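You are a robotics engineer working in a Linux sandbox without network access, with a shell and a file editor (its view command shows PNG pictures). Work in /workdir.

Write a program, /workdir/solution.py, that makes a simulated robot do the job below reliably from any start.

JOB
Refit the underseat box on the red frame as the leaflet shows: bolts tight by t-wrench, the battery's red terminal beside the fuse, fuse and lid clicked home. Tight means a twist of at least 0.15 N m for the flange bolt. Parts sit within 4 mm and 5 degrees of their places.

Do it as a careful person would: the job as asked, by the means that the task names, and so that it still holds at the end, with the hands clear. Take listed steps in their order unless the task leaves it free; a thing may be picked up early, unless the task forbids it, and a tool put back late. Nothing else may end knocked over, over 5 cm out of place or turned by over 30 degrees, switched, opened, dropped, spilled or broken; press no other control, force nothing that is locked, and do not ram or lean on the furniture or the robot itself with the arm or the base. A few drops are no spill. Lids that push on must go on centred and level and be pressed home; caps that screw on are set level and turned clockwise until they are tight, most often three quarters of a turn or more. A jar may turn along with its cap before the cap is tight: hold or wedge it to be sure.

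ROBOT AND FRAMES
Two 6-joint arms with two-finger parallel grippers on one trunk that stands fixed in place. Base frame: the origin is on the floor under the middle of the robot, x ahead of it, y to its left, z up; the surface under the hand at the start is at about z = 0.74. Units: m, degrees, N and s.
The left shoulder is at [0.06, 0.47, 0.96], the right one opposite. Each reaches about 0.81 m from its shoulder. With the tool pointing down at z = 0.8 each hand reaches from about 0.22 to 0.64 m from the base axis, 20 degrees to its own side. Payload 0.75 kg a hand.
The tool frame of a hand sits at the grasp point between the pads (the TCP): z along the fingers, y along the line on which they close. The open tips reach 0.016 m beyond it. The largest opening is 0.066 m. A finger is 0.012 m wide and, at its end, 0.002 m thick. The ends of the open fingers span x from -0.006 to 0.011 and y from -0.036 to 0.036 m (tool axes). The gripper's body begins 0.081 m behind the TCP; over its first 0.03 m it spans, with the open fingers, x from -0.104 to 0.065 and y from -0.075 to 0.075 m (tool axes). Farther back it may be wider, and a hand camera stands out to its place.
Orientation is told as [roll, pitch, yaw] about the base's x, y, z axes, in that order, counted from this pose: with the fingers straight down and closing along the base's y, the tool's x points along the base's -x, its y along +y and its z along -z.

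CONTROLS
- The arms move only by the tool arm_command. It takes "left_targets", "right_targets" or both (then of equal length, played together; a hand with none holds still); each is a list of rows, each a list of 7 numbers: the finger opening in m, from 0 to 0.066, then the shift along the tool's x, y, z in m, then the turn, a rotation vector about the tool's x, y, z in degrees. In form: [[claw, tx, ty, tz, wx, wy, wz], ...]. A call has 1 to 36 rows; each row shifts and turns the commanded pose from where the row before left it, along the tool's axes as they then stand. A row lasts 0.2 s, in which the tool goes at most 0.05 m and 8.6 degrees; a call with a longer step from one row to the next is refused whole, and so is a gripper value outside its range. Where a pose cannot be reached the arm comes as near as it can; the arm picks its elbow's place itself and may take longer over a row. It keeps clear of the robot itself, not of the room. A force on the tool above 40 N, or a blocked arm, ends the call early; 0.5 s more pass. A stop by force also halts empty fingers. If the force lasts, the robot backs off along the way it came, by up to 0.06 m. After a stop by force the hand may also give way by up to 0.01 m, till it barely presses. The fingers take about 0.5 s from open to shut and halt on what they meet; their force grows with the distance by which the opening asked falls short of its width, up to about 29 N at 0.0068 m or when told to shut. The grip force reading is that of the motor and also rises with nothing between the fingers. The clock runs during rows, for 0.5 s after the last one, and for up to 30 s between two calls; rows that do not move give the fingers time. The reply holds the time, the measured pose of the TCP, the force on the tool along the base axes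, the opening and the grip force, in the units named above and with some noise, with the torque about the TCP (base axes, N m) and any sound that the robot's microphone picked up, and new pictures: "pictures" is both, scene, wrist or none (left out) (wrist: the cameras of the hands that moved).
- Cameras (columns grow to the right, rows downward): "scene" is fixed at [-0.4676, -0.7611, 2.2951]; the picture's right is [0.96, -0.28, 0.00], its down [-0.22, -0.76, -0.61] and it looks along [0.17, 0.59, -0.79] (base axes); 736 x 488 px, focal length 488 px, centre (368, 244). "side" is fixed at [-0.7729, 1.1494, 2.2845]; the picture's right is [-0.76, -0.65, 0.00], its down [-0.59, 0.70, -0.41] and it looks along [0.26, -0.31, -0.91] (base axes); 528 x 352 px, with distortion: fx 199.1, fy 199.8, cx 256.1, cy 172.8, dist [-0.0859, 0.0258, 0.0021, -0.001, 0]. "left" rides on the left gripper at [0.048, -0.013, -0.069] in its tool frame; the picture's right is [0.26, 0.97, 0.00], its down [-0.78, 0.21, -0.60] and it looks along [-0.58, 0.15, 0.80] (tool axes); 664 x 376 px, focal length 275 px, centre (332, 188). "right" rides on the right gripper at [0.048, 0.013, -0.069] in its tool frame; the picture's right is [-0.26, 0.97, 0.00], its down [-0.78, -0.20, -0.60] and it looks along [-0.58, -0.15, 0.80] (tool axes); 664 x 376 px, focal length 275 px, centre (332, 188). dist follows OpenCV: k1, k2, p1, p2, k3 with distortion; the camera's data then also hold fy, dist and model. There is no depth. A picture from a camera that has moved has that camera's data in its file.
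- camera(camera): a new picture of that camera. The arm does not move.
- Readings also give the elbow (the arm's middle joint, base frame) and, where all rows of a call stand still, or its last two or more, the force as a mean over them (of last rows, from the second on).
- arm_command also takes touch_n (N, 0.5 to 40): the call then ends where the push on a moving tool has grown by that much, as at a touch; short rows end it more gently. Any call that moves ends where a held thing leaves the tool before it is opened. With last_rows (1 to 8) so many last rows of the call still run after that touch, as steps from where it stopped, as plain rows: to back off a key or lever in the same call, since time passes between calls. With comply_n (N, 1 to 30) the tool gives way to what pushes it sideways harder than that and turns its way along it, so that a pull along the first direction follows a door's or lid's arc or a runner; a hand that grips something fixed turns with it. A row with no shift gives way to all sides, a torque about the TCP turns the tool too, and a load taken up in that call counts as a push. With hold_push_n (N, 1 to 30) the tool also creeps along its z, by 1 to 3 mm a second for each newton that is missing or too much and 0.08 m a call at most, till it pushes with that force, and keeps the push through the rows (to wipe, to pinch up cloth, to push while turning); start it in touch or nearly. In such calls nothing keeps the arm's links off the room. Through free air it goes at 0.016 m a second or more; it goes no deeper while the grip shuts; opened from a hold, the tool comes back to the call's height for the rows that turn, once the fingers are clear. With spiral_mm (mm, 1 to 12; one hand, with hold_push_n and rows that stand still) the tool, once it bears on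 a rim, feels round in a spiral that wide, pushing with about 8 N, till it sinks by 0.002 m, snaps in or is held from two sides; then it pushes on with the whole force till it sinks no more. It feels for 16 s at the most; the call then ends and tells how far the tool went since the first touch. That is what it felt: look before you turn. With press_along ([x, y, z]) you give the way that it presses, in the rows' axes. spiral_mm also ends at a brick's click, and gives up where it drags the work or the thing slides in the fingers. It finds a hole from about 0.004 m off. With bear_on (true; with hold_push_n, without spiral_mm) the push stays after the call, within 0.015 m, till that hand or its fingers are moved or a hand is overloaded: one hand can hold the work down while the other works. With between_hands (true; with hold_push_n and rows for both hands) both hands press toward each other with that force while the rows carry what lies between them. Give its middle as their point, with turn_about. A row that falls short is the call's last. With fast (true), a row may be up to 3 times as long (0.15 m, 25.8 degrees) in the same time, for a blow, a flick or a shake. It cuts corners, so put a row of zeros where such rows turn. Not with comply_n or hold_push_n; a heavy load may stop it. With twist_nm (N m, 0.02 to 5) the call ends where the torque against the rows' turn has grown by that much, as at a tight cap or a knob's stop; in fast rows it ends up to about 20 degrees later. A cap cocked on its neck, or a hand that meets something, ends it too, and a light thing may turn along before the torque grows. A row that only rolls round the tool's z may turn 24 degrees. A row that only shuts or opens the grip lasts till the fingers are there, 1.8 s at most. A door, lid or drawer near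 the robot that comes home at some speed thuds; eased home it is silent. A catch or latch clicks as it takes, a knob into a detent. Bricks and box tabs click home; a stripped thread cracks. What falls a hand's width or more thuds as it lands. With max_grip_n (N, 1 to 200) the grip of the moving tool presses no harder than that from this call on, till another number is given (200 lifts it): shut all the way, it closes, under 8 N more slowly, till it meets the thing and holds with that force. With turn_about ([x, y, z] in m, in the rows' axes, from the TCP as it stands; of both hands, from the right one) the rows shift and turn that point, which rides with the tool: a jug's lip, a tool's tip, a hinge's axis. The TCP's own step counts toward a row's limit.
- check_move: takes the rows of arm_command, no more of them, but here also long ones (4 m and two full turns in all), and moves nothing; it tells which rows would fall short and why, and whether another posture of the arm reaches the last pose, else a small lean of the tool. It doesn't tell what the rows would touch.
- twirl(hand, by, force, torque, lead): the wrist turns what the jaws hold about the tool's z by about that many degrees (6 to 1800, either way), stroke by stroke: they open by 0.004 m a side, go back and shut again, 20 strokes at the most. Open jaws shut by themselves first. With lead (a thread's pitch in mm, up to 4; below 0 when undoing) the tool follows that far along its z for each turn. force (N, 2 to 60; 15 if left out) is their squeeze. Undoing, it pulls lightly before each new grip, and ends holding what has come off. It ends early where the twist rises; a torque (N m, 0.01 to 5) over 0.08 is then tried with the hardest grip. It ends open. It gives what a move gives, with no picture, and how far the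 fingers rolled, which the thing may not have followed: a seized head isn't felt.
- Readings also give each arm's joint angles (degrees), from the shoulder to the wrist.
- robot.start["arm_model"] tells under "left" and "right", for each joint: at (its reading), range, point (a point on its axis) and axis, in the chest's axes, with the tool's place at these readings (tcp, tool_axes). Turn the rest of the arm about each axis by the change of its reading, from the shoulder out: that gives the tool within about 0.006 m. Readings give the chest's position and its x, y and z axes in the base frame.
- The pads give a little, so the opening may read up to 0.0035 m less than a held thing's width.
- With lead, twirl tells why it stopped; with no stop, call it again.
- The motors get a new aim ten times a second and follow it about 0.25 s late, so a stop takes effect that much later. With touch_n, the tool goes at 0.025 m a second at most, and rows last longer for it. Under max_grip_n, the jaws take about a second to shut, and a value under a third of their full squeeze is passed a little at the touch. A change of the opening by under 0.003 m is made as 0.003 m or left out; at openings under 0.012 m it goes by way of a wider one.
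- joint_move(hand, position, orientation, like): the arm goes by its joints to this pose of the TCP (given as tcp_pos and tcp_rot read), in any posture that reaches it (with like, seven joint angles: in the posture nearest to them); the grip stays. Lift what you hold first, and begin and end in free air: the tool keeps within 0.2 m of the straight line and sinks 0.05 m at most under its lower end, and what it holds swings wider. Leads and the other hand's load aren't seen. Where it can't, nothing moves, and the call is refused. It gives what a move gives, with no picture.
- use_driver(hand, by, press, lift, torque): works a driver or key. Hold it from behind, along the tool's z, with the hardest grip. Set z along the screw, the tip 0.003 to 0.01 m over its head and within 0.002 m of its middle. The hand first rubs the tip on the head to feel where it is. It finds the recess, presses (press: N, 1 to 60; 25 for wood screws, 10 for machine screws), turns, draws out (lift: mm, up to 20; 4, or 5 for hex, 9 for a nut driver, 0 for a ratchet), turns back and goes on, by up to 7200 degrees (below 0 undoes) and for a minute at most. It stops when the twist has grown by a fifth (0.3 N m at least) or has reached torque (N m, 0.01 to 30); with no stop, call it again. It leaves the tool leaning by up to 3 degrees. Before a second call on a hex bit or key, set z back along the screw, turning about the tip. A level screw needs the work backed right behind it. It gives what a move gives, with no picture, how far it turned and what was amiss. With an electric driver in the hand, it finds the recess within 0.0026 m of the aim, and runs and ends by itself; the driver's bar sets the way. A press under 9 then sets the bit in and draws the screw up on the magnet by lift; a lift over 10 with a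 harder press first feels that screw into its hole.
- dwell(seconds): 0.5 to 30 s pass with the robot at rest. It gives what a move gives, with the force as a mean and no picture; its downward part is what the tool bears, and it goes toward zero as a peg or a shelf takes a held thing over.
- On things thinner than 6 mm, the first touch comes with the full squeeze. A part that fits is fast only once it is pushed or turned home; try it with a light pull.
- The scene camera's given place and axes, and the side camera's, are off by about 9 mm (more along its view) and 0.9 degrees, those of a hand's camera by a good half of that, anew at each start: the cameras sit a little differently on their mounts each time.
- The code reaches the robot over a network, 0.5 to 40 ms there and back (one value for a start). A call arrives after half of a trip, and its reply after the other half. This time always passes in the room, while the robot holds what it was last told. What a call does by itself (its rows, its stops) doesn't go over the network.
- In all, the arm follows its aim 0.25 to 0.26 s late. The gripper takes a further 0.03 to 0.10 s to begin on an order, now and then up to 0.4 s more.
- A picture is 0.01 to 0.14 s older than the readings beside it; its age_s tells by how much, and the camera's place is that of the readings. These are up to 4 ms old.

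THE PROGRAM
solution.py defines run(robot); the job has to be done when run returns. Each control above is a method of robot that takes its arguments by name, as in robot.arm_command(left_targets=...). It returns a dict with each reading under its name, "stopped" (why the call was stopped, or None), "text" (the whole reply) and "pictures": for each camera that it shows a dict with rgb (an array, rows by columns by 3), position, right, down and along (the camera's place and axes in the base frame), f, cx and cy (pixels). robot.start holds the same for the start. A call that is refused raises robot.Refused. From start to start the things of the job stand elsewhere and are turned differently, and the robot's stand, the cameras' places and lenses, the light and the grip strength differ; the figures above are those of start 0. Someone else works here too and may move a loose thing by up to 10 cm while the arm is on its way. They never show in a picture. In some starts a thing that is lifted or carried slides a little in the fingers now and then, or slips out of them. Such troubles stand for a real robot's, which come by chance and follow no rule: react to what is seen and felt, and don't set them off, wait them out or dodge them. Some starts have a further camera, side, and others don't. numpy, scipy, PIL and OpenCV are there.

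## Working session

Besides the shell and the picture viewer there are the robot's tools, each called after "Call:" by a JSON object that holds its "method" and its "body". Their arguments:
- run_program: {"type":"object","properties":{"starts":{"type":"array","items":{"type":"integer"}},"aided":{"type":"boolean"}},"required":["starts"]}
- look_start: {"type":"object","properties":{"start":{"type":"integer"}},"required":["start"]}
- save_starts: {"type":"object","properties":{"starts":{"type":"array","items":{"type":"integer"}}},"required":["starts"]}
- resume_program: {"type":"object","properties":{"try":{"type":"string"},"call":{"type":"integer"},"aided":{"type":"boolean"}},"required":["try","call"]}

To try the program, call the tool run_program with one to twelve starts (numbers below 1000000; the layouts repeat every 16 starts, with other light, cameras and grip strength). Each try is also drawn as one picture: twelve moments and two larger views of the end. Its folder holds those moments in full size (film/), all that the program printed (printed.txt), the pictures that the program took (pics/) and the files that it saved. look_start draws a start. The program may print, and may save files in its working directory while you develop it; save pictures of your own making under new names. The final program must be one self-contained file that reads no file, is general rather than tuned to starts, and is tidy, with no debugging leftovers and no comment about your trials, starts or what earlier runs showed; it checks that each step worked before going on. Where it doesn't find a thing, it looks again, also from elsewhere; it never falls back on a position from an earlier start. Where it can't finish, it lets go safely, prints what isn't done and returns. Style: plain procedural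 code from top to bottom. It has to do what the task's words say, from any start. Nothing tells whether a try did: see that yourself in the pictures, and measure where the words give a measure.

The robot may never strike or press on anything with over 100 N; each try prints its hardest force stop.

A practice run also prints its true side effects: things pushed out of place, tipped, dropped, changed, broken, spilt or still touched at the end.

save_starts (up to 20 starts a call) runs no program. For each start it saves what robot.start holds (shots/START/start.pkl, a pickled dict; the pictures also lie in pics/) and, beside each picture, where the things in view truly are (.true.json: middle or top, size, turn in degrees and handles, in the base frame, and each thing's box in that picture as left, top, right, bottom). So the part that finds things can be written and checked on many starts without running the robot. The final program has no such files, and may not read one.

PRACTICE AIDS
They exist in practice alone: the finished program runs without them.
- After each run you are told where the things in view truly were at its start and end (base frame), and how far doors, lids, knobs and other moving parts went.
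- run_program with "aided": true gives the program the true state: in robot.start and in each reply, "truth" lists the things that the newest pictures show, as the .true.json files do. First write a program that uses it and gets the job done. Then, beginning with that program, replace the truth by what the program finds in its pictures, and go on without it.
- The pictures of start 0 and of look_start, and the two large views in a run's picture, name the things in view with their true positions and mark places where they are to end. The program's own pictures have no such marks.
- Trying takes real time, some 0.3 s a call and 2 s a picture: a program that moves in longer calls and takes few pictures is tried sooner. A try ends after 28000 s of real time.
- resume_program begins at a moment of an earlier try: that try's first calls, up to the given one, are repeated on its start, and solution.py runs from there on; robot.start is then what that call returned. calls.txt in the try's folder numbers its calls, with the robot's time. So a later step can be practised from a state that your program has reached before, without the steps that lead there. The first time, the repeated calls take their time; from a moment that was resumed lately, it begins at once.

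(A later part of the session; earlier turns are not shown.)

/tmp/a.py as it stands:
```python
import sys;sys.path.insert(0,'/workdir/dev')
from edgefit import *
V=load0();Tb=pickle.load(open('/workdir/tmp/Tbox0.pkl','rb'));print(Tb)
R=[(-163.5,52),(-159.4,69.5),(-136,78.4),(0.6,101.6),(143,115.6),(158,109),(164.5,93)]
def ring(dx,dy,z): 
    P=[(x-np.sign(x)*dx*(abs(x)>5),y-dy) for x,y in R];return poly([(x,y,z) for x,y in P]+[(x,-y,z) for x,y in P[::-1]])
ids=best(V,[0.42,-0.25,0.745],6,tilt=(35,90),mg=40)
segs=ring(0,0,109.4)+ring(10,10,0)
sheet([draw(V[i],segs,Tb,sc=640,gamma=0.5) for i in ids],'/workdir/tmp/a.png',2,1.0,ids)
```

View /workdir/tmp/a.png

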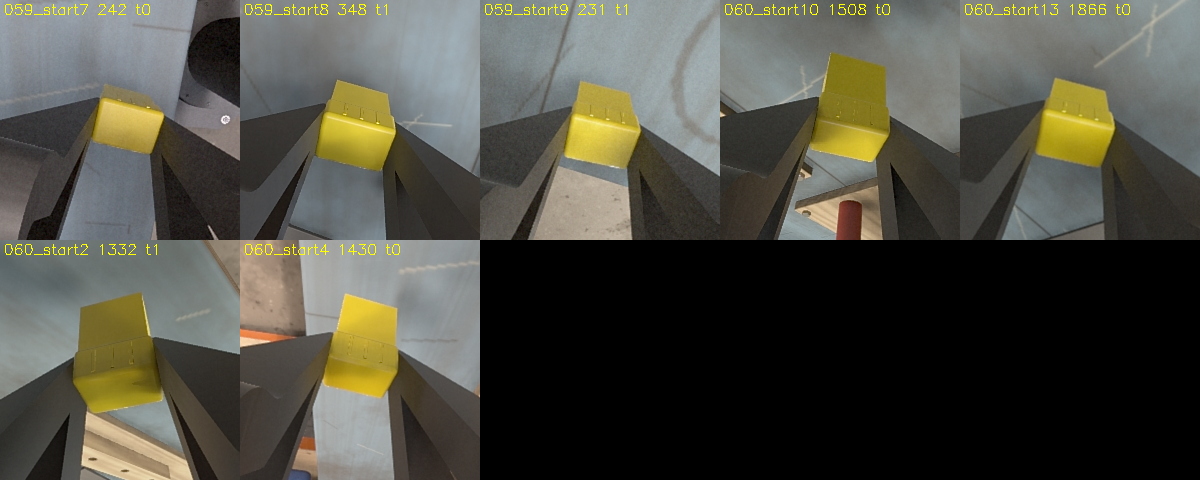

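```bash
cd /workdir; wc -l src/*.py; cat dev/mk.sh; cat src/p1*.py src/p2*.py
```

```text
   237 src/p1.py
   172 src/p2.py
   164 src/p3.py
   252 src/p4.py
   109 src/p5.py
   182 src/p6.py
    29 src/p7.py
    91 src/p7a.py
    78 src/p7b.py
   237 src/p7c.py
   177 src/p8.py
   176 src/p9.py
   297 src/p9a.py
    64 src/p9b.py
  2265 total
#!/bin/bash
# usage: mk.sh [dev modules...]  -> solution.py = src/p*.py + dev modules
cd /workdir; f=""; for a in "$@"; do f="$f dev/$a.py"; done; cat src/p*.py $f > solution.py; python -c "import ast;ast.parse(open('solution.py').read())"
"""Refit the underseat box on the red frame: box, four bolts, battery, fuse, lid."""
from itertools import combinations, product

import cv2
import numpy as np
import scipy.sparse as sparse
from scipy.sparse.csgraph import connected_components, dijkstra
from scipy.spatial import ConvexHull
from scipy.spatial.distance import cdist
from scipy.spatial.transform import Rotation

MM = 0.001
X, Y, Z = np.eye(3)
HANDS = ('left', 'right')
OTHER = {'left': 'right', 'right': 'left'}
SIDE = {'left': 1, 'right': -1}
RANDOM = np.random.default_rng(0)

NOW = {}      # the robot, its last readings and the height of the table
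ARM = {}      # for each hand: its calibration, its last order and what it holds
PLACE = {}    # for each thing: its pose
WORLD = {}    # for each thing: the blocks that the arms have to keep clear of
THREADS = {}  # for two of the frame's holes: their place, and the views that showed them
FITTED = set()    # the things that are in their places


class Failed(Exception):
    """A step could not be done."""


# ---------------------------------------------------------------- geometry

def unit(v):
    return np.asarray(v, float) / np.linalg.norm(v, axis=-1, keepdims=True)


def rot(axis, degrees):
    return Rotation.from_rotvec(np.asarray(axis, float) * np.radians(degrees)).as_matrix()


def rz(degrees):
    c, s = np.cos(np.radians(degrees)), np.sin(np.radians(degrees))
    return np.array([[c, -s, 0], [s, c, 0], [0, 0, 1]])


def ry(degrees):
    c, s = np.cos(np.radians(degrees)), np.sin(np.radians(degrees))
    return np.array([[c, 0, s], [0, 1, 0], [-s, 0, c]])


def rvec(R):
    return np.degrees(Rotation.from_matrix(R).as_rotvec())


def pose(R, p=(0, 0, 0)):
    T = np.eye(4)
    T[:3, :3], T[:3, 3] = R, p
    return T


def shift(p):
    return pose(np.eye(3), p)


def up(height):
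    return shift(Z * height)


def about(point, R):
    return shift(point) @ pose(R) @ shift(-np.asarray(point))


def inv(T):
    return pose(T[:3, :3].T, -T[:3, :3].T @ T[:3, 3])


def at(T, points):
    return np.asarray(points, float) @ T[:3, :3].T + T[:3, 3]


def twist(v):
    """The pose for a shift in mm and a rotation vector in degrees."""
    return pose(rot(v[3:], 1), np.asarray(v[:3]) * MM)


def apart(A, B):
    return np.linalg.norm(A[:3, 3] - B[:3, 3])


def angle(A, B):
    cosine = (np.sum(A[:3, :3] * B[:3, :3]) - 1) / 2
    return np.degrees(np.arccos(np.clip(cosine, -1, 1)))


def between(A, B, t):
    R = rot(rvec(B[:3, :3] @ A[:3, :3].T), t) @ A[:3, :3]
    return pose(R, A[:3, 3] + t * (B - A)[:3, 3])


def bearing(v):
    return np.degrees(np.arctan2(v[1], v[0]))


def slant(v):
    """The angle between a direction and the vertical."""
    return np.degrees(np.arctan2(np.hypot(v[0], v[1]), v[2]))


def wrap(degrees, period=360):
    return (np.asarray(degrees) + period / 2) % period - period / 2


def level(T):
    return pose(rz(bearing(T[:3, 0])), T[:3, 3])


# -------------------------------------------------------------- kinematics

DOWN = np.diag([-1.0, 1, -1])
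SHOULDER = {h: np.array([0.06, 0.47 * SIDE[h], 0.96]) for h in HANDS}
JOINT_SIGN = {'left': np.array([-1.0, 1, 1, -1, 1, -1]), 'right': np.ones(6)}
UPPER_ARM, FOREARM, HAND = np.array([0.0595, 0, 0.3]), 0.3, 0.1998
LOWEST = np.array([-175, -104, 2, -175, -105, -175])
HIGHEST = np.array([175, 70, 178, 175, 126, 175])
AHEAD = np.array([0, 9, 130, 0, 41, 0])    # in this posture the fingertips are about where they are read
STIFFNESS = np.array([300, 160, 250, 65, 110, 10])
STALL = 12.2    # N m; the shoulder can hold more than this, but it cannot rise against it
HEAVY = 0.3     # kg; a thing of this mass droops in the fingers, and cannot be lifted far out
PAD = np.array([2.7, 0, 12]) * MM    # middle of the fingertips' pads in the tool frame
MOUNT = {h: pose(Rotation.from_matrix([[0.2565 * s, -0.7752, -0.5772], [0.9666, 0.2057 * s, 0.1532 * s],
                                       [0, -0.5972, 0.8021]]).as_matrix(), [0.0477, -0.0127 * s, -0.0697])
         for h, s in SIDE.items()}    # each hand's camera in its tool frame, by design


def pointing(azimuth, tilt, roll=0):
    """The tool leaning from straight down toward an azimuth; with no roll its camera is low."""
    return rz(azimuth) @ ry(-tilt) @ DOWN @ rz(roll)


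def chain(h, q):
    """The joints' axes, a point on each of them, and the pose of the tool."""
    R1 = rz(q[0])
    R2 = R1 @ ry(q[1])
    R3 = R2 @ ry(q[2])
    R4 = R3 @ rz(q[3])
    R5 = R4 @ ry(q[4])
    elbow = SHOULDER[h] + R2 @ UPPER_ARM
    wrist = elbow + R3[:, 2] * FOREARM
    axes = np.array([Z, R1[:, 1], R2[:, 1], R3[:, 2], R4[:, 1], R5[:, 2]])
    points = np.array([SHOULDER[h], SHOULDER[h], elbow, wrist, wrist, wrist])
    return axes, points, pose(R5 @ rz(q[5]), wrist + R5[:, 2] * HAND)


def fk(h, q):
    return chain(h, q)[2]


def ik(h, T, near, margin):
    """The joint angles nearest to `near` that reach T, or None."""
    w = T[:3, 3] - T[:3, 2] * HAND - SHOULDER[h]
    upper, crank = np.linalg.norm(UPPER_ARM), slant(UPPER_ARM)
    cosine = (w @ w - upper ** 2 - FOREARM ** 2) / (2 * upper * FOREARM)
    if abs(cosine) > 1 - margin * 0.006:
        return None
    bend = np.arccos(min(cosine, 1))
    lead = np.degrees(np.arctan2(FOREARM * np.sin(bend), upper + FOREARM * cosine))
    arm = [bearing(w), slant(w) - lead - crank, np.degrees(bend) + crank]
    M = (rz(arm[0]) @ ry(arm[1] + arm[2])).T @ T[:3, :3]
    a, b, c = bearing(M[:, 2]), slant(M[:, 2]), bearing([-M[2, 0], M[2, 1]])
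    both = [np.array(arm + [a, b, c]), np.array(arm + [wrap(a + 180), -b, wrap(c + 180)])]
    fit = [q for q in both if np.all(q > LOWEST + margin) and np.all(q < HIGHEST - margin)]
    return min(fit, key=lambda q: np.abs(q - near).sum(), default=None)


def read_pose(h):
    R = Rotation.from_euler('xyz', NOW['read'][h + '_tcp_rot'], degrees=True).as_matrix()
    return pose(R @ DOWN, NOW['read'][h + '_tcp_pos'])


def joints(h):
    """The joint angles as read, made finer by the reading of the tool's pose."""
    q = np.delete(NOW['read'][h + '_joint angles'], 2) * JOINT_SIGN[h]
    fine = ik(h, read_pose(h), q, -10)
    return fine if fine is not None and np.abs(fine - q).max() < 0.15 else q


def opening(h):
    return NOW['read'][h + '_finger_gap']


def actual(h, q):
    """The true joint angles at these readings: the pose that is read is shifted, and the joints' zeros are off."""
    return ik(h, shift(ARM[h]['bias']) @ fk(h, q), q, -90) + ARM[h]['offsets']


def tool_at(h, q):
    """Where the tool truly is at these joint readings."""
    return ARM[h]['base'] @ fk(h, actual(h, q))


def here(h):
    return tool_at(h, joints(h))


def goal(h):
    return tool_at(h, ARM[h]['q'])


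def solve(h, T, near=None, margin=3):
    """The joint readings at which the tool truly is at T, or None."""
    arm = ARM[h]
    q = ik(h, inv(arm['base']) @ T, arm['q'] if near is None else near, margin)
    return None if q is None else ik(h, shift(-arm['bias']) @ fk(h, q - arm['offsets']), q, 0.5)


def arc(h, q0, q1, step=0.035, turn=7):
    """Even steps of the joints from q0 to q1."""
    Ts = [fk(h, q) for q in np.linspace(q0, q1, 7)]
    longest = max(max(apart(A, B) / step, angle(A, B) / turn) for A, B in zip(Ts, Ts[1:]))
    return list(np.linspace(q0, q1, int(6 * longest) + 2)[1:])


def trace(h, q0, poses):
    """The joint angles along some poses of the tool, or None if one can't be reached."""
    qs = [q0]
    for T in poses:
        q = solve(h, T, qs[-1], 1.5)
        if q is None or np.abs(q - qs[-1]).max() > 35:
            return None
        qs.append(q)
    return qs[1:]


def straight(h, q0, B, step=0.02, turn=6):
    A = tool_at(h, q0)
    n = int(max(apart(A, B) / step, angle(A, B) / turn)) + 1
    return trace(h, q0, [between(A, B, (i + 1) / n) for i in range(n)])


# ------------------------------------------------- driving the soft joints

def call(control, **arguments):
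    reply = getattr(NOW['robot'], control)(**arguments)
    if 'left_tcp_pos' in reply:
        NOW['read'] = reply
    NOW['clicks'] += any(word in str(reply.get('heard')) for word in ('snap', 'click'))
    return reply


def torques(h, q, force, point):
    """The joint torques from a force on a point that is given in the tool frame."""
    axes, points, T = chain(h, q)
    return np.cross(axes, at(T, point) - points) @ force


def weights(h, q, mass, centre):
    """The joint torques from the arm's own weight, and those from a load with its centre in the tool frame."""
    axes, points, T = chain(h, q)
    shoulder, elbow, wrist = points[1:4]
    links = ((0.8, 0.3 * shoulder + 0.7 * elbow, 2), (0.35, 0.65 * elbow + 0.35 * wrist, 3),
             (0.45, 0.15 * elbow + 0.85 * wrist, 4), (0.85, wrist + 0.07 * T[:3, 2], 6))
    own = np.zeros(6)
    for kg, point, n in links:
        own[:n] -= 9.81 * kg * np.cross(axes[:n], point - points[:n])[:, 2]
    return own, torques(h, q, -9.81 * mass * Z, centre)


def strain(h, q, load=None):
    """The torque on the shoulder, with what the hand holds or with a load of this mass and centre."""
    return sum(weights(h, q, *(load or (ARM[h]['mass'], ARM[h]['centre']))))[1]


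def may_rise(h, q):
    return ARM[h]['mass'] < HEAVY or strain(h, q) < NOW['limit']


def tipped(h, T, degrees):
    """The tool's pose T with the wrist tipped toward the shoulder about the foot of what the hand holds."""
    outward = unit((at(T, -HAND * Z) - SHOULDER[h]) * [1, 1, 0])
    return about(at(T, ARM[h]['inside'][:3, 3]), rot(np.cross(outward, Z), degrees)) @ T


def spared(h, q0, q1):
    """The joints q1, with the load tipped a little if the shoulder would have to rise from q0 but cannot."""
    if q1[1] > q0[1] - 0.1 or may_rise(h, q0):
        return q1
    for degrees in np.arange(0, 6, 0.1):
        q = solve(h, tipped(h, tool_at(h, q1), -degrees), q1, 0.5)
        if q is not None and q[1] >= q0[1]:
            return q
    raise Failed('the %s shoulder cannot lift its load' % h)


def aim(h, q, way=0):
    """The aim that holds the joints at q against gravity, and against friction on their way."""
    own, load = weights(h, q, ARM[h]['mass'], ARM[h]['centre'])
    sag = own * [0, 0.125, 0.15, 0.5, 0.3, 0] + np.degrees(load / STIFFNESS)
    friction = [0.13, 0.19, 0.12, 0.22, 0.25, 0.11] + np.abs(own + load) * [0, 0.08, 0.083, 0.12, 0, 0]
    return q - sag + friction * way


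def send(h, aims, gap=None, **options):
    """Play a list of joint aims as rows, and tell if they ran to their end."""
    arm, rows = ARM[h], []
    arm['gap'] = arm['gap'] if gap is None else gap
    for q in aims:
        A, B = fk(h, arm['aim']), fk(h, q)
        n = int(max(apart(A, B) / 0.04, angle(A, B) / 7.5)) + 1
        for step in np.linspace(arm['aim'], q, n + 1)[1:]:
            B = fk(h, step)
            D, A = inv(A) @ B, B
            rows.append([float(x) for x in (arm['gap'], *D[:3, 3], *rvec(D[:3, :3]))])
        arm['aim'] = q
    for i in range(0, len(rows), 36):
        reply = call('arm_command', **{h + '_targets': rows[i:i + 36]}, **options)
        if reply['stopped'] or 'out of reach' in reply['text']:
            resync(h)
            if reply['stopped'] and not options:
                raise Failed('the %s arm was %s' % (h, reply['stopped']))
            return False
    return True


def resync(h):
    """Order the pose in which the arm is, so that the running sum of the rows is known again."""
    arm = ARM[h]
    arm['q'] = joints(h)
    arm['aim'] = aim(h, arm['q'])
    T = fk(h, arm['aim'])
    turn = Rotation.from_matrix(T[:3, :3] @ DOWN).as_euler('xyz', degrees=True)
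    like = np.insert(arm['q'] * JOINT_SIGN[h], 2, 0)
    try:
        call('joint_move', hand=h, position=T[:3, 3].tolist(), orientation=turn.tolist(), like=like.tolist())
    except NOW['robot'].Refused:
        arm['aim'] = arm['q']


def follow(h, qs, gap=None, **options):
    """Lead the joints through qs, taking up their friction on the way and easing off at the end.
    The more the shoulder bears, the more slowly it can rise."""
    last, way, aims = joints(h), np.zeros(6), []
    q = last
    for target in qs:
        target = spared(h, q, target)
        rows = int(max(q[1] - target[1], 0) / max(1.8 * (STALL - strain(h, q)), 0.25)) + 1
        for q in np.linspace(q, target, rows + 1)[1:]:
            moves = np.abs(q - last) > [0.03, 0.03 if may_rise(h, q) else 0.11, 0.03, 0.03, 0.03, 0.03]
            way, last = np.where(moves, np.sign(q - last), way), np.where(moves, q, last)
            aims.append(aim(h, q, 0.85 * way))
    ARM[h]['q'] = q
    return send(h, aims + [aims[-1], aim(h, q)], gap, **options)


def learn(h, gain=0.2):
    """The sum of the rows drifts: after a move in free air, correct it by where the arm came to rest."""
    ARM[h]['aim'] = ARM[h]['aim'] + gain * np.clip(joints(h) - ARM[h]['q'], -2, 2)


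def line(h, T, gap=None, step=0.02):
    qs = straight(h, ARM[h]['q'], T, step)
    if qs is None or not follow(h, qs, gap):
        raise Failed('a straight move is out of reach of the %s arm' % h)


def grip(h, gap):
    send(h, [ARM[h]['aim']] * 2, gap)
    return opening(h)


def settle(h, T, point=PAD, tolerance=0.0005, lever=0.012, tries=8):
    """Bring the tool to T by small pushes on a few joints at a time. What counts is the place of
    `point`, its height less than the rest, and the turn as it shows on an arm of length `lever`."""
    weight, boost = np.array([1, 1, 0.5]), np.full(6, 0.7)
    scatter = np.array([0.2, 0.35, 0.3, 0.2, 0.2, 0.1]) * MM
    for attempt in range(tries + 1):
        q = joints(h)
        now = tool_at(h, q)
        error = np.r_[(at(T, point) - at(now, point)) * weight, lever * np.radians(rvec((T @ inv(now))[:3, :3]))]
        if np.linalg.norm(error) < tolerance or attempt == tries:
            break
        J = np.radians(np.r_[[torques(h, q, row, point) for row in np.diag(weight)], lever * chain(h, q)[0].T])
        plans, free = [], may_rise(h, q)
        for some in (list(c) for n in range(1, 6) for c in combinations(range(6), n)):
            dq = np.zeros(6)
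            dq[some] = np.linalg.solve(J[:, some].T @ J[:, some] + 1e-7 * np.eye(len(some)), J[:, some].T @ error)
            if dq[1] >= 0 or free:
                plans.append((np.sum((error - J @ dq) ** 2) + 1e-7 * dq @ dq + np.sum(scatter[some] ** 2), dq))
        dq = min(plans, key=lambda plan: plan[0])[1]
        ARM[h]['q'] = q + dq
        send(h, [aim(h, q + dq, np.sign(dq) * boost)] * 2 + [aim(h, q + dq)])
        done = np.divide(joints(h) - q, dq, out=np.ones(6), where=dq != 0)
        boost += 0.12 * (done < 0.5) - 0.1 * (done > 1.5)
        learn(h, 0.3)
    ARM[h]['q'] = q
    return np.linalg.norm(error) < tolerance


def hold(h, name=None, points=(), mass=0, centre=PAD):
    """Note what a hand holds: its outline, mass and centre, in the tool frame."""
    ARM[h].update(thing=name, held=np.reshape(points, (-1, 3)), mass=mass, centre=centre)


def begin(robot):
    NOW.update(robot=robot, read=robot.start, table=0.74, pictures=0, clicks=0, missed=[], chance=0, limit=STALL)
    cv2.setNumThreads(1)
    for h in HANDS:
        ARM[h] = dict(gap=0.066, base=np.eye(4), bias=np.zeros(3), offsets=np.zeros(6), mount=MOUNT[h])
        hold(h)
        resync(h)
```

```bash
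cd /workdir; cat src/p3*.py src/p4*.py src/p5*.py
```

```text
# ------------------------------------------------------------ keeping clear

def block(T, xs, ys, zs):
    """The six faces of a block that spans these ranges (mm) in the frame T."""
    normals = np.r_[T[:3, :3].T, -T[:3, :3].T]
    reach = np.array([xs[1], ys[1], zs[1], -xs[0], -ys[0], -zs[0]]) * MM
    return np.c_[normals, reach + normals @ T[:3, 3]]


def lattice(xs, ys, zs, spacing=20):
    """Points that fill a block with these ranges (mm)."""
    rows = [np.linspace(a, b, int(np.ceil((b - a) / spacing)) + 1) for a, b in (xs, ys, zs)]
    return np.array(list(product(*rows))) * MM


def finger_outline(depths):
    """Points round one finger at these depths behind its tip (mm); y counts from its pad."""
    points = []
    for d in depths:
        back = np.interp(d, [0, 16, 66, 76, 97], [-2, -7, -29, -29, -22])
        front = np.interp(d, [0, 16, 46, 64, 97], [7.5, 11, 18, 28, 22])
        thick = np.interp(d, [0, 16, 56, 97], [2, 8.5, 25, 26])
        points += product((back, (back + front) / 2, front), (0, thick), [16 - d])
    return np.array(points) * MM


FINGER = finger_outline([0, 4, 8, 13, 19, 26, 35, 45, 56, 66, 80, 95])
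GRIPPER = np.r_[lattice((-32, 25), (-75, 75), (-100, -81)), lattice((-104, -80), (-25, 25), (-130, -98)),
                lattice((-70, -50), (-25, 25), (-135, -108)), lattice((43, 65), (-25, 25), (-88, -68))]


def links(h, q):
    """Balls that cover the arm from the shoulder to the back of the gripper."""
    _, points, T = chain(h, actual(h, q))
    stations = points[1], points[2], points[3], at(T, -0.115 * Z)
    return at(ARM[h]['base'], np.concatenate([np.linspace(a, b, n + 1)[1:]
                                              for a, b, n in zip(stations, stations[1:], (6, 10, 3))]))


def hand_points(gap):
    finger = FINGER + Y * gap / 2
    return np.r_[finger, finger * [1, -1, 1], GRIPPER]


def distances(points, skip=()):
    """How far each point is from the nearest thing."""
    result = np.full(len(points), 1.0) if 'table' in skip else points[:, 2] - NOW['table']
    faces = [b for name, blocks in WORLD.items() if name not in skip for b in blocks]
    if faces:
        faces = np.transpose(faces, (1, 0, 2))
        heights = faces[..., :3] @ points.T - faces[..., 3:]
        result = np.minimum(result, heights.max(0).min(0))
    return result


def clearance(h, q, gap=None, skip=(), tips=0.0):
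    """The room that arm, hand and load have at q; the fingertips may come closer by `tips`."""
    T, balls = tool_at(h, q), links(h, q)
    local = np.r_[hand_points(ARM[h]['gap'] if gap is None else gap),
                  ARM[h]['held'][:0 if 'load' in skip else None]]
    points = np.r_[at(T, local), balls]
    allowance = np.r_[tips * np.clip((local[:, 2] + 0.05) / 0.04, 0, 1), np.full(len(balls), -0.037)]
    own = np.r_[points[:len(local)], balls[15:16] * [1, 1, 0]] - SHOULDER[h]
    own[:, 2] = np.maximum(own[:, 2], 0)
    room = min(np.min(distances(points, skip) + allowance), np.linalg.norm(own, axis=1).min() - 0.11)
    if 'other arm' not in skip:
        g = OTHER[h]
        others = np.r_[links(g, ARM[g]['q'])[6:], at(goal(g), np.r_[hand_points(ARM[g]['gap']), ARM[g]['held']][::5])]
        if np.linalg.norm(others - T[:3, 3], axis=1).min() < 0.4:
            gaps = np.linalg.norm(points[::3, None] - others, axis=2) + np.minimum(allowance[::3, None], 0)
            room = min(room, gaps[:, :13].min() - 0.045, gaps[:, 13:].min() - 0.02)
    return room


def least_room(h, qs, gap=None, skip=(), tips=0.0):
    return -1 if qs is None else min(clearance(h, q, gap, skip, tips) for q in qs)


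def parked(h):
    return np.array([-5 * SIDE[h], -35, 115, 0, 85, 0.0])


def posture(h, T, margin=3):
    """The usual posture for a pose of the tool, or None."""
    return solve(h, T, parked(h) * [1, 1, 1, 1, -T[2, 2], 1], margin)


def way_out(h, q, gap, margin):
    """Small steps, upward by preference, that lead from q to where the arm has room."""
    qs = [q]
    while len(qs) < 12 and clearance(h, qs[-1], gap) < margin:
        T = tool_at(h, qs[-1])
        ways = unit([Z, -T[:3, 2], Z - T[:3, 2] + 1e-6, Z + X, Z - X, Z + Y, Z - Y])
        steps = [(solve(h, shift(0.01 * way) @ T, qs[-1], 1), 0.003 * way[2]) for way in ways]
        steps = [(clearance(h, step, gap) + bonus, step) for step, bonus in steps if step is not None]
        if not steps:
            break
        qs.append(max(steps, key=lambda step: step[0])[1])
    return qs


def route(h, q1, gap=None, margin=0.015):
    """A way for the joints to q1 that keeps clear of everything, or None."""
    gap = max(ARM[h]['gap'], gap or 0)
    first, last = way_out(h, ARM[h]['q'], gap, margin), way_out(h, q1, gap, margin)
    q0, q1 = first[-1], last[-1]
    nodes = [q0, q1, parked(h)]
    for q in (q0, q1):
        T = tool_at(h, q)
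        for rise, back in product((0, 0.04, 0.1, 0.18), (0, 0.05, 0.12)):
            nodes.append(solve(h, up(rise) @ T @ up(-back), q) if rise or back else None)
        nodes += [np.r_[q[0], parked(h)[1:3], q[3:]], np.r_[q[0], parked(h)[1:5], q[5]]]
        nodes += [q + by * np.array([0, -1, bend, 0, 0.8 - bend, 0]) for by, bend in ((10, 0), (20, 0), (20, 1), (35, 1))]
    nodes += list((q0 + q1) / 2 + RANDOM.normal(0, 1, (30, 6)) * [15, 15, 15, 25, 25, 25] - [0, 15, 0, 0, 0, 0])
    nodes = np.array([q for q in nodes if q is not None and np.all((q > LOWEST) & (q < HIGHEST))])
    cost = np.linalg.norm((nodes[:, None] - nodes) * [1, 1, 1, 0.4, 0.4, 0.2], axis=2) + 10
    rooms, checked = {}, {}

    def room(q):
        askew = ARM[h]['mass'] > 0.1 and slant((tool_at(h, q) @ ARM[h]['inside'])[:3, 2]) > lean
        return -1 if askew else clearance(h, q, gap)

    lean = 25 + (slant((goal(h) @ ARM[h]['inside'])[:3, 2]) if ARM[h]['thing'] else 0)
    while True:
        length, before = dijkstra(sparse.csr_matrix(cost), indices=1, return_predecessors=True)
        if np.isinf(length[0]):
            return None
        i, way = 0, first[1:]
        while i != 1:
            j = before[i]
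            for k in {i, j} - set(rooms):
                rooms[k] = room(nodes[k])
            if j > 1 and rooms[j] < margin:
                cost[j], cost[:, j] = 0, 0
                break
            if (i, j) not in checked:
                need = min(margin, rooms[i] - MM, rooms[j] - MM)
                sinks = nodes[j][1] > nodes[i][1] - 0.5
                checked[i, j] = all(room(q) > need and (sinks or may_rise(h, q))
                                    for q in [nodes[i]] + arc(h, nodes[i], nodes[j], 0.02, 7))
            if not checked[i, j]:
                cost[j, i] = 0
                break
            way += arc(h, nodes[i], nodes[j]) + [nodes[j]] * int(j != 1)
            i = j
        else:
            return way + last[::-1]


def travel(h, q, gap=None):
    if q is None:
        raise Failed('a place is out of reach of the %s arm' % h)
    for margin in (0.05, 0.05, 0.035, 0.02) if ARM[h]['mass'] > HEAVY else (0.015, 0.015, 0.01, 0.006):
        way = route(h, q, gap, margin)
        if way is not None and follow(h, way, gap):
            return learn(h)
    raise Failed('there is no free way for the %s arm' % h)


def park(h):
    if np.abs(ARM[h]['q'] - parked(h)).max() > 2:
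        travel(h, parked(h))


# ------------------------------------------------------------------ seeing

FOCAL, WIDTH, HEIGHT = 275.4, 664, 376
LENS = np.array([[FOCAL, 0, 331.5], [0, FOCAL, 187.5], [0, 0, 1]])
WHOLE = np.pad(np.ones((HEIGHT - 6, WIDTH - 6)), 3)
TENSORS = {}    # the edge images that were last used


def project(camera, points):
    p = (np.asarray(points) - camera[:3, 3]) @ camera[:3, :3] @ LENS.T
    return p[..., :2] / np.maximum(p[..., 2:], 0.005)


def rays(camera, pixels):
    return unit(np.c_[pixels, np.ones(len(pixels))] @ np.linalg.inv(LENS).T @ camera[:3, :3].T)


def on_plane(camera, pixels, z):
    d = rays(camera, pixels)
    return camera[:3, 3] + d * ((z - camera[2, 3]) / np.minimum(d[:, 2:], -0.05))


def finger_parts(gap):
    """The fingers as four convex clouds of points."""
    return [(finger_outline(depths) + Y * gap / 2) * [1, side, 1]
            for side, depths in product((1, -1), ([0, 16, 46], [46, 56, 66, 75]))]


def free_pixels(h, gap):
    """The part of a hand's picture that its own fingers leave free."""
    mask = np.ones((HEIGHT, WIDTH), np.uint8)
    for part in finger_parts(gap):
        grown = (part[:, None] + lattice(*[(-1.5, 1.5)] * 3)).reshape(-1, 3)
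        pixels = np.clip(project(ARM[h]['mount'], grown), -3000, 3000).astype(np.int32)
        cv2.fillConvexPoly(mask, cv2.convexHull(pixels), 0)
    mask[:3] = mask[-3:] = mask[:, :3] = mask[:, -3:] = 0
    return mask


def place_view(view):
    h = view['hand']
    view['tool'] = tool_at(h, view['q'])
    view['camera'] = view['tool'] @ ARM[h]['mount']
    view['free'] = free_pixels(h, view['gap'])
    return view


def snap(h):
    picture = call('camera', camera=h)['pictures'][h]
    NOW['pictures'] += 1
    return place_view(dict(number=NOW['pictures'], hand=h, rgb=picture['rgb'], q=joints(h), gap=opening(h)))


def hidden(eye, points, solids):
    """Which points lie behind one of these convex solids."""
    result = np.zeros(len(points), bool)
    way = unit(eye - points)
    far = np.linalg.norm(eye - points, axis=1)
    for faces in solids:
        rate = way @ faces[:, :3].T
        depth = faces[:, 3] - 0.15 * MM - points @ faces[:, :3].T
        t = depth / np.where(np.abs(rate) < 1e-9, 1e-9, rate)
        enter = np.where(rate < 0, t, 0).max(1)
        leave = np.minimum(np.where(rate >= 0, t, 9).min(1), far)
        result |= np.maximum(enter, 0) < leave
    return result


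def look_pose(h, target, distance, tilt, azimuth, spin=0, row=130):
    """The tool's pose that shows a target between the open fingers, the camera leaning by `tilt`."""
    mount = ARM[h]['mount']
    sight = rays(mount, [[332 + 8 * SIDE[h], row]])[0]
    R = pointing(azimuth, tilt, spin) @ rot(unit(np.cross(sight, Z)), slant(sight))
    return pose(R, target - R @ (mount[:3, 3] + sight * distance))


def look(target, distance, count=1, skip=(), tilts=(0, 45), h=None):
    """Pictures of a place from different sides, taken by the nearer hand unless one is named."""
    if h is None:
        h = 'left' if target[1] > 0 else 'right'
        park(OTHER[h])
    solids = [b for name, blocks in WORLD.items() if name not in skip for b in blocks]
    solids.append(block(goal(OTHER[h]), (-104, 70), (-80, 80), (-300, -55)))
    options = []
    for n, (far, *how) in enumerate(RANDOM.uniform((0, tilts[0], -180, -180), (1, tilts[1], 180, 180), (3000, 4))):
        if n > 600 and len(options) > 30:
            break
        T = look_pose(h, target, distance + (0.2 * far ** 3 if n < 1200 else 0.4 * far), *how)
        q = solve(h, T, parked(h), 8)
        if q is not None and abs(q[3]) < 110 and abs(q[5]) < 140:
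            options.append((q, at(T, ARM[h]['mount'][:3, 3]) - target))
    views = []

    def cost(option):
        q, eye = option
        alike = sum(max(0, 0.55 - np.linalg.norm(unit(eye) - unit(v['camera'][:3, 3] - target))) for v in views)
        return np.linalg.norm(eye) / distance + 4 * alike + 0.001 * np.abs(q - ARM[h]['q']).sum() + 0.003 * slant(eye)

    while len(views) < count and options:
        options.sort(key=cost)
        while options:
            q, eye = options.pop(0)
            if clearance(h, q, 0.066) > 0.015 and not hidden(target + eye, target[None], solids)[0]:
                way = route(h, q, 0.066)
                if way is not None and follow(h, way, 0.066):
                    learn(h)
                    views.append(snap(h))
                    break
    return views


def look_again(view):
    travel(view['hand'], view['q'], 0.066)
    return snap(view['hand'])


def showing(views, point, within=0.6):
    """The views that show a point from no farther than `within`, the nearest first."""
    def distance(view):
        u, v = project(view['camera'], point)
        inside = 25 < u < WIDTH - 25 and 20 < v < HEIGHT - 20 and view['free'][int(v), int(u)]
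        return np.linalg.norm(view['camera'][:3, 3] - point) if inside else np.inf
    return [view for view in sorted(views, key=distance) if distance(view) < within]


# Things are known by their edges. A shape is made of prisms and of flat markings, all in mm.

def ring(radius, corners=20, x=0, y=0):
    a = np.arange(corners) * 2 * np.pi / corners
    return np.c_[x + radius * np.cos(a), y + radius * np.sin(a)]


def rectangle(xs, ys):
    return np.array([(xs[0], ys[0]), (xs[1], ys[0]), (xs[1], ys[1]), (xs[0], ys[1])], float)


def prism(outline, z0, z1, smooth=False):
    """The edges and faces of an upright prism whose outline runs anticlockwise."""
    a = np.c_[outline, np.zeros(len(outline))]
    b = np.roll(a, -1, 0)
    normals = unit(np.cross(b - a, Z))
    edges = []
    for i, n in enumerate(normals):
        edges += [(a[i] + Z * z1, b[i] + Z * z1, n, Z, True), (a[i] + Z * z0, b[i] + Z * z0, n, -Z, True),
                  (a[i] + Z * z0, a[i] + Z * z1, n, normals[i - 1], not smooth)]
    faces = np.r_[np.c_[normals, np.sum(normals * a, 1) * MM], [[0, 0, 1, z1 * MM], [0, 0, -1, -z0 * MM]]]
    return edges, [faces]


def rod(a, b, radius):
    """A round bar from a to b."""
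    way = np.subtract(b, a)
    R = rz(bearing(way)) @ ry(slant(way))
    edges, (faces,) = prism(ring(radius, 24), 0, np.linalg.norm(way), True)
    normals = faces[:, :3] @ R.T
    return ([(R @ p + a, R @ q + a, R @ n1, R @ n2, crease) for p, q, n1, n2, crease in edges],
            [np.c_[normals, faces[:, 3] + normals @ a * MM]])


def marking(outline, z, closed=True):
    a = np.c_[outline, np.full(len(outline), z)]
    return [(p, q, Z, Z, True) for p, q in zip(a, np.roll(a, -1, 0) if closed else a[1:])], []


def shape(spacing, *parts):
    """Sample the edges of some parts about every `spacing` mm."""
    rows = []
    for a, b, n1, n2, crease in (edge for edges, _ in parts for edge in edges):
        length = np.linalg.norm(b - a)
        n = max(1, round(length / spacing))
        rows += [((a + (b - a) * (i + 0.5) / n) * MM, unit(b - a), n1, n2, crease, length / n) for i in range(n)]
    names = 'points', 'along', 'face1', 'face2', 'crease', 'length'
    return dict(zip(names, map(np.array, zip(*rows))), solids=[s for _, solids in parts for s in solids])


def log_image(view):
    return cv2.GaussianBlur(np.log(view['rgb'].astype(np.float32) + 25), (0, 0), 0.6)


def products(image):
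    """The products of an image's slopes along its columns and rows, as a mean over the colours."""
    gx, gy = (cv2.Scharr(image, -1, *order, scale=1 / 32) for order in ((1, 0), (0, 1)))
    return [cv2.transform(p, np.full((1, 3), 1 / 3)) for p in (gx * gx, gx * gy, gy * gy)]


def gradients(view, blur):
    """The structure tensor of a picture, spread over `blur` pixels."""
    key = view['number'], blur
    if key in TENSORS:
        J = TENSORS.pop(key)
    elif blur:
        J = gradients(view, 0)
        J = cv2.GaussianBlur(J * (0.05 / (np.sqrt(J[..., :1] + J[..., 2:]) + 0.02)) ** 1.5, (0, 0), blur)
    else:
        J = np.dstack(products(log_image(view)))
    TENSORS[key] = J
    if len(TENSORS) > 20:
        del TENSORS[next(iter(TENSORS))]
    return J


def seen_edges(view, model, T, solids=()):
    """The edge samples that a view shows of a shape at T: points, normals in the picture, weights."""
    camera = view['camera']
    eye = at(inv(T), camera[:3, 3])
    front1, front2 = (np.sum((eye - model['points']) * model[f], 1) > 0 for f in ('face1', 'face2'))
    k = np.flatnonzero(np.where(model['crease'], front1 | front2, front1 ^ front2))
    k = k[~hidden(eye, model['points'][k], model['solids'])]
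    points = at(T, model['points'][k])
    pixels = project(camera, points)
    along = project(camera, points + model['along'][k] @ T[:3, :3].T * 0.1 * MM) - pixels + 1e-9
    u, v = np.clip(pixels, 0, [WIDTH - 1, HEIGHT - 1]).astype(int).T
    shown = (view['free'][v, u] > 0) & ~hidden(camera[:3, 3], points, solids)
    weight = model['length'][k] * np.minimum(np.linalg.norm(along, axis=1) * 10, 2.5)
    return points[shown], unit(along[shown] @ [[0, 1], [-1, 0]]), weight[shown]


def edge_scores(views, model, T, changes, blur=0, solids=(), pivot=None):
    """How well the pictures' edges bear out a shape at T after each of some changes (mm, degrees)."""
    pivot = T[:3, 3] if pivot is None else pivot
    turns = Rotation.from_rotvec(np.radians(changes[:, 3:])).as_matrix()
    total, weights = np.zeros(len(changes)), 1e-9
    for view in views:
        points, n, weight = seen_edges(view, model, T, solids)
        if len(points):
            moved = (points - pivot) @ turns.transpose(0, 2, 1) + pivot + changes[:, None, :3] * MM
            pixels = project(view['camera'], moved).astype(np.float32)
            J = cv2.remap(gradients(view, blur), pixels, None, cv2.INTER_LINEAR)
            across = J[..., 0] * n[:, 0] ** 2 + 2 * J[..., 1] * n[:, 0] * n[:, 1] + J[..., 2] * n[:, 1] ** 2
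            a, b = (np.sqrt(np.maximum(x, 0)) for x in (across, J[..., 0] + J[..., 2] - across))
            total += (a / (a + 0.05) - b / (b + 0.05)) @ weight
            weights += weight.sum()
    return total / weights, weights


def refine(views, model, T, spread, blurs=(2, 2, 1, 1, 0, 0, 0, 0), solids=(), pull=0.002, pivot=None):
    """The pose near T that fits the pictures best, and its score; `spread` is its doubt (mm, degrees)."""
    spread = np.array(spread, float)
    root, moved = np.diag(spread), np.zeros(6)
    for blur in blurs:
        changes = RANDOM.normal(0, 1, (300, 6)) @ root
        changes[0] = 0
        scores = edge_scores(views, model, T, changes, blur, solids, pivot)[0]
        scores -= pull * np.sum(((moved + changes) / np.maximum(spread, 1e-9)) ** 2, 1)
        best = changes[np.argsort(-scores)[:20]]
        step = best[:10].mean(0)
        moved += step
        T = shift(step[:3] * MM) @ about(T[:3, 3] if pivot is None else pivot, rot(step[3:], 1)) @ T
        root = np.linalg.qr(np.r_[(best - step) / np.sqrt(14), 0.3 * root], mode='r')
    return T, edge_scores(views, model, T, np.zeros((1, 6)), 0, solids)[0][0]


# -------------------------------------------------- the things, in millimetres

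def mirrored(half):
    """The outline of a thing whose half at positive y is given from its low x to its high x."""
    return np.array([(x, -y) for x, y in half] + list(half)[::-1], float)


def both(part):
    return [part(1), part(-1)]


HOLES = np.array([(-181.7, -50), (-181.7, 50), (181.7, -85), (181.7, 85)])
PLATES = ((-199, -165), (-79, 79)), ((165, 199), (-114, 114))
PLATE_TOP, BOX_RISE, COLLAR_TOP = 118.8, 14, 110
FRAME = shape(8, *[prism(rectangle(*plate), 112, PLATE_TOP) for plate in PLATES],
              *both(lambda s: rod((-175, 78 * s, 100), (-10, 110 * s, 100), 9)),
              *both(lambda s: rod((-10, 110 * s, 100), (128, 123 * s, 100), 9)),
              *both(lambda s: rod((186, 119 * s, 10), (186, 119 * s, 100), 9)),
              *both(lambda s: rod((-188, 78 * s, 10), (-188, 78 * s, 100), 9)),
              *[marking(ring(3, 12, *hole), PLATE_TOP) for hole in HOLES])

RIM = mirrored([(-163.5, 52), (-159.4, 69.5), (-136, 78.4), (0.6, 101.6), (143, 115.6), (158, 109), (164.5, 93)])
SOCKET = np.array([-70.8, -51.9, 73.6])
BOX = shape(5, marking(RIM, 109.4), marking(rectangle((-58, -53.5), (-86, 86)), 99.5),
            marking(rectangle((-161.5, -152.6), (-45, 45)), 99.5), marking(rectangle((19.5, 85), (-8.4, 9.2)), 4.4),
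            marking([(-166, 65), (-196.5, 65), (-196.5, -65), (-166, -65)], 109.4, False),
            marking([(166, 100), (196.5, 100), (196.5, -100), (166, -100)], 109.4, False),
            marking(rectangle((-11.2, 11.2), (-14.3, 14.3)) + SOCKET[:2], SOCKET[2]),
            marking(rectangle((-8.6, 8.6), (-11.6, 11.6)) + SOCKET[:2], SOCKET[2]),
            *[marking(ring(r, 16, *hole), COLLAR_TOP) for hole in HOLES for r in (3.7, 8.9)])
THREAD = shape(1, marking(ring(2.9, 16), 0))
COLLAR = shape(1.5, marking(ring(3.7, 16), 0), marking(ring(8.9, 24), 0))
BOX_HULL = shape(20, *[marking(RIM * (1 - (109.4 - z) * np.array([4, 7]) / 1e4), z) for z in (0, 20, 42, 64, 86, 109.4)],
                 marking(rectangle((-196.5, -166), (-65, 65)), 104), marking(rectangle((166, 196.5), (-100, 100)), 104))
BATTERY = shape(4, prism(rectangle((-19, 19), (-56, 56)), 0, 85),
                marking(rectangle((-17, 7), (-55, -32.5)), 86.7), marking(rectangle((-17, 7), (32.5, 55)), 86.7))
LID_EDGE = mirrored([(-53.2, 52), (-48.5, 65), (-33.3, 71.8), (53, 86.2)])
LID = shape(4, marking(LID_EDGE, 3), marking(rectangle((-42.7, 4), (-35.5, 35.5)), 3.3),
            marking([(-30.5, -35.5), (-30.5, 35.5)], 3.3, False), prism(rectangle((16, 26), (-25.5, 25.5)), 3, 15))
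FUSE = shape(1.5, prism(rectangle((-7, 7), (-10, 10)), 0, 22), prism(rectangle((-7.8, 7.8), (-10.6, 10.6)), 22, 34))
BOLT = shape(1.5, prism(ring(5.77, 6), 1.3, 9), prism(ring(7, 24), 0, 1.3, True), prism(ring(2.5, 16), -10, 0, True))
BOLT_CLOSE = shape(1, prism(ring(5.7, 6), 1.3, 8.4), marking(ring(5, 6), 9), prism(ring(6.9, 24), 0, 1.3, True),
                   prism(ring(2.5, 16), -10, 0, True))
WRENCH_PARTS = (prism(ring(8.2, 24), 0, 29, True), prism(ring(4.5, 24), 29, 155, True),
                rod((-90, 0, 159.5), (90, 0, 159.5), 4.5))
WRENCH, STEM, HANDLE = shape(4, *WRENCH_PARTS), shape(4, *WRENCH_PARTS[:2]), shape(4, WRENCH_PARTS[2])
WRENCH_HULL = shape(10, marking(ring(8.2, 8), -45), prism(ring(7, 4), -45, 155), WRENCH_PARTS[2])    # with room to slide
RACK = shape(4, prism(rectangle((-30, 30), (-105, 105)), 0, 7.7), prism(rectangle((-13, 13), (-88.5, 50.5)), 7.7, 21.5),
             *[marking(ring(2.4, 8, 0, y), 21.5) for y in (-73, -37, -1, 35)])
STAND_FLOOR, STAND_TOP, LEAFLET_SLOPE = 8, 57, 54
STAND = shape(3, prism(rectangle((-18, 18), (-18, 18)), 8, STAND_TOP), marking(ring(9.8, 24), STAND_TOP))
TRUNK = block(np.eye(4), (-250, 187), (-650, 650), (0, 855))
UNSEEN = [TRUNK, block(np.eye(4), (150, 900), (-900, 900), (0, 935)), block(np.eye(4), (720, 900), (-900, 900), (0, 1100)),
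          block(np.eye(4), (-600, 600), (-1200, -620), (0, 2000))]    # where the hands stay out until they have looked


def frame_blocks(T):
    tubes = [block(T @ pose(rz(turn * s), [0, 0.111 * s, 0]), xs, (-10, 10), (90, 110))
             for s in (1, -1) for turn, xs in ((11, (-200, 0)), (4.5, (0, 195)))]
    legs = [block(T @ shift(np.array([x, y * s, 0]) * MM), (-9, 9), (-9, 9), (0, 110))
            for s in (1, -1) for x, y in ((186, 119), (-188, 78))]
    plates = [block(T, *plate, (90, PLATE_TOP)) for plate in PLATES]
    return tubes + legs + plates + [block(T, (-205, 205), (-135, 135), (0, 10))]


def box_blocks(T):
    walls = []
    for a, b in zip(RIM, np.roll(RIM, -1, 0)):
        wall = T @ pose(rz(bearing(b - a)) @ rot(X, 4.5), np.r_[a, 109.4] * MM)
        walls.append(block(wall, (0, np.linalg.norm(b - a)), (0, 4), (-109.7, 0)))
    return walls + [block(T, (-197, -163), (-65, 65), (104, 110)), block(T, (164, 197), (-100, 100), (104, 110)),
                    block(T, (-58, -53.5), (-88, 88), (0, 99.5)), block(T, (-162, -152.6), (-45, 45), (90, 99.5)),
                    block(T, (-82, -58), (-66.2, -37.6), (0, SOCKET[2])), block(T, (-155, -30), (-72, 72), (0, 4.4)),
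                    block(T, (-30, 155), (-92, 92), (0, 4.4))] + both(
        lambda s: block(T @ shift(np.array([22.3 * s - 111.9, 0, 0]) * MM), (-1.3, 1.3), (-60, 60), (0, 34)))


def battery_blocks(T):
    return [block(T, (-19.5, 19.5), (-56.5, 56.5), (0, 85))] + both(
        lambda s: block(T @ shift(Y * 0.044 * s), (-11, 1), (-6, 6), (0, 94)))


def lid_blocks(T):
    return [block(T, (-53, 53), (-86, 86), (0, 3)), block(T, (16, 26), (-26, 26), (0, 19))]


def fuse_blocks(T):
    return [block(T, (-7.8, 7.8), (-10.6, 10.6), (0, 34))]


def bolt_blocks(T):
    return [block(T, (-7, 7), (-7, 7), (0, 9)), block(T, (-2.5, 2.5), (-2.5, 2.5), (-10, 0))]


def wrench_blocks(T):
    return [block(T, (-5, 5), (-5, 5), (0, 164)), block(T, (-8.2, 8.2), (-8.2, 8.2), (0, 29)),
            block(T, (-91, 91), (-5, 5), (154.5, 164.5))]


def stand_blocks(T):
    return [block(T, (-28, 28), (-32, 32), (0, 8)), block(T, (-18, 18), (-18, 18), (0, STAND_TOP))]


def rack_blocks(T):
    screws = [block(T @ shift(np.array([x, y, 0]) * MM), (-3, 3), (-3, 3), (0, 10.7))
              for x, y in product((-22.5, 22.5), (-96, 96))]
    return screws + [block(T, (-30, 30), (-105, 105), (0, 7.7)), block(T, (-13, 13), (-88.5, 50.5), (0, 21.5))]
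```

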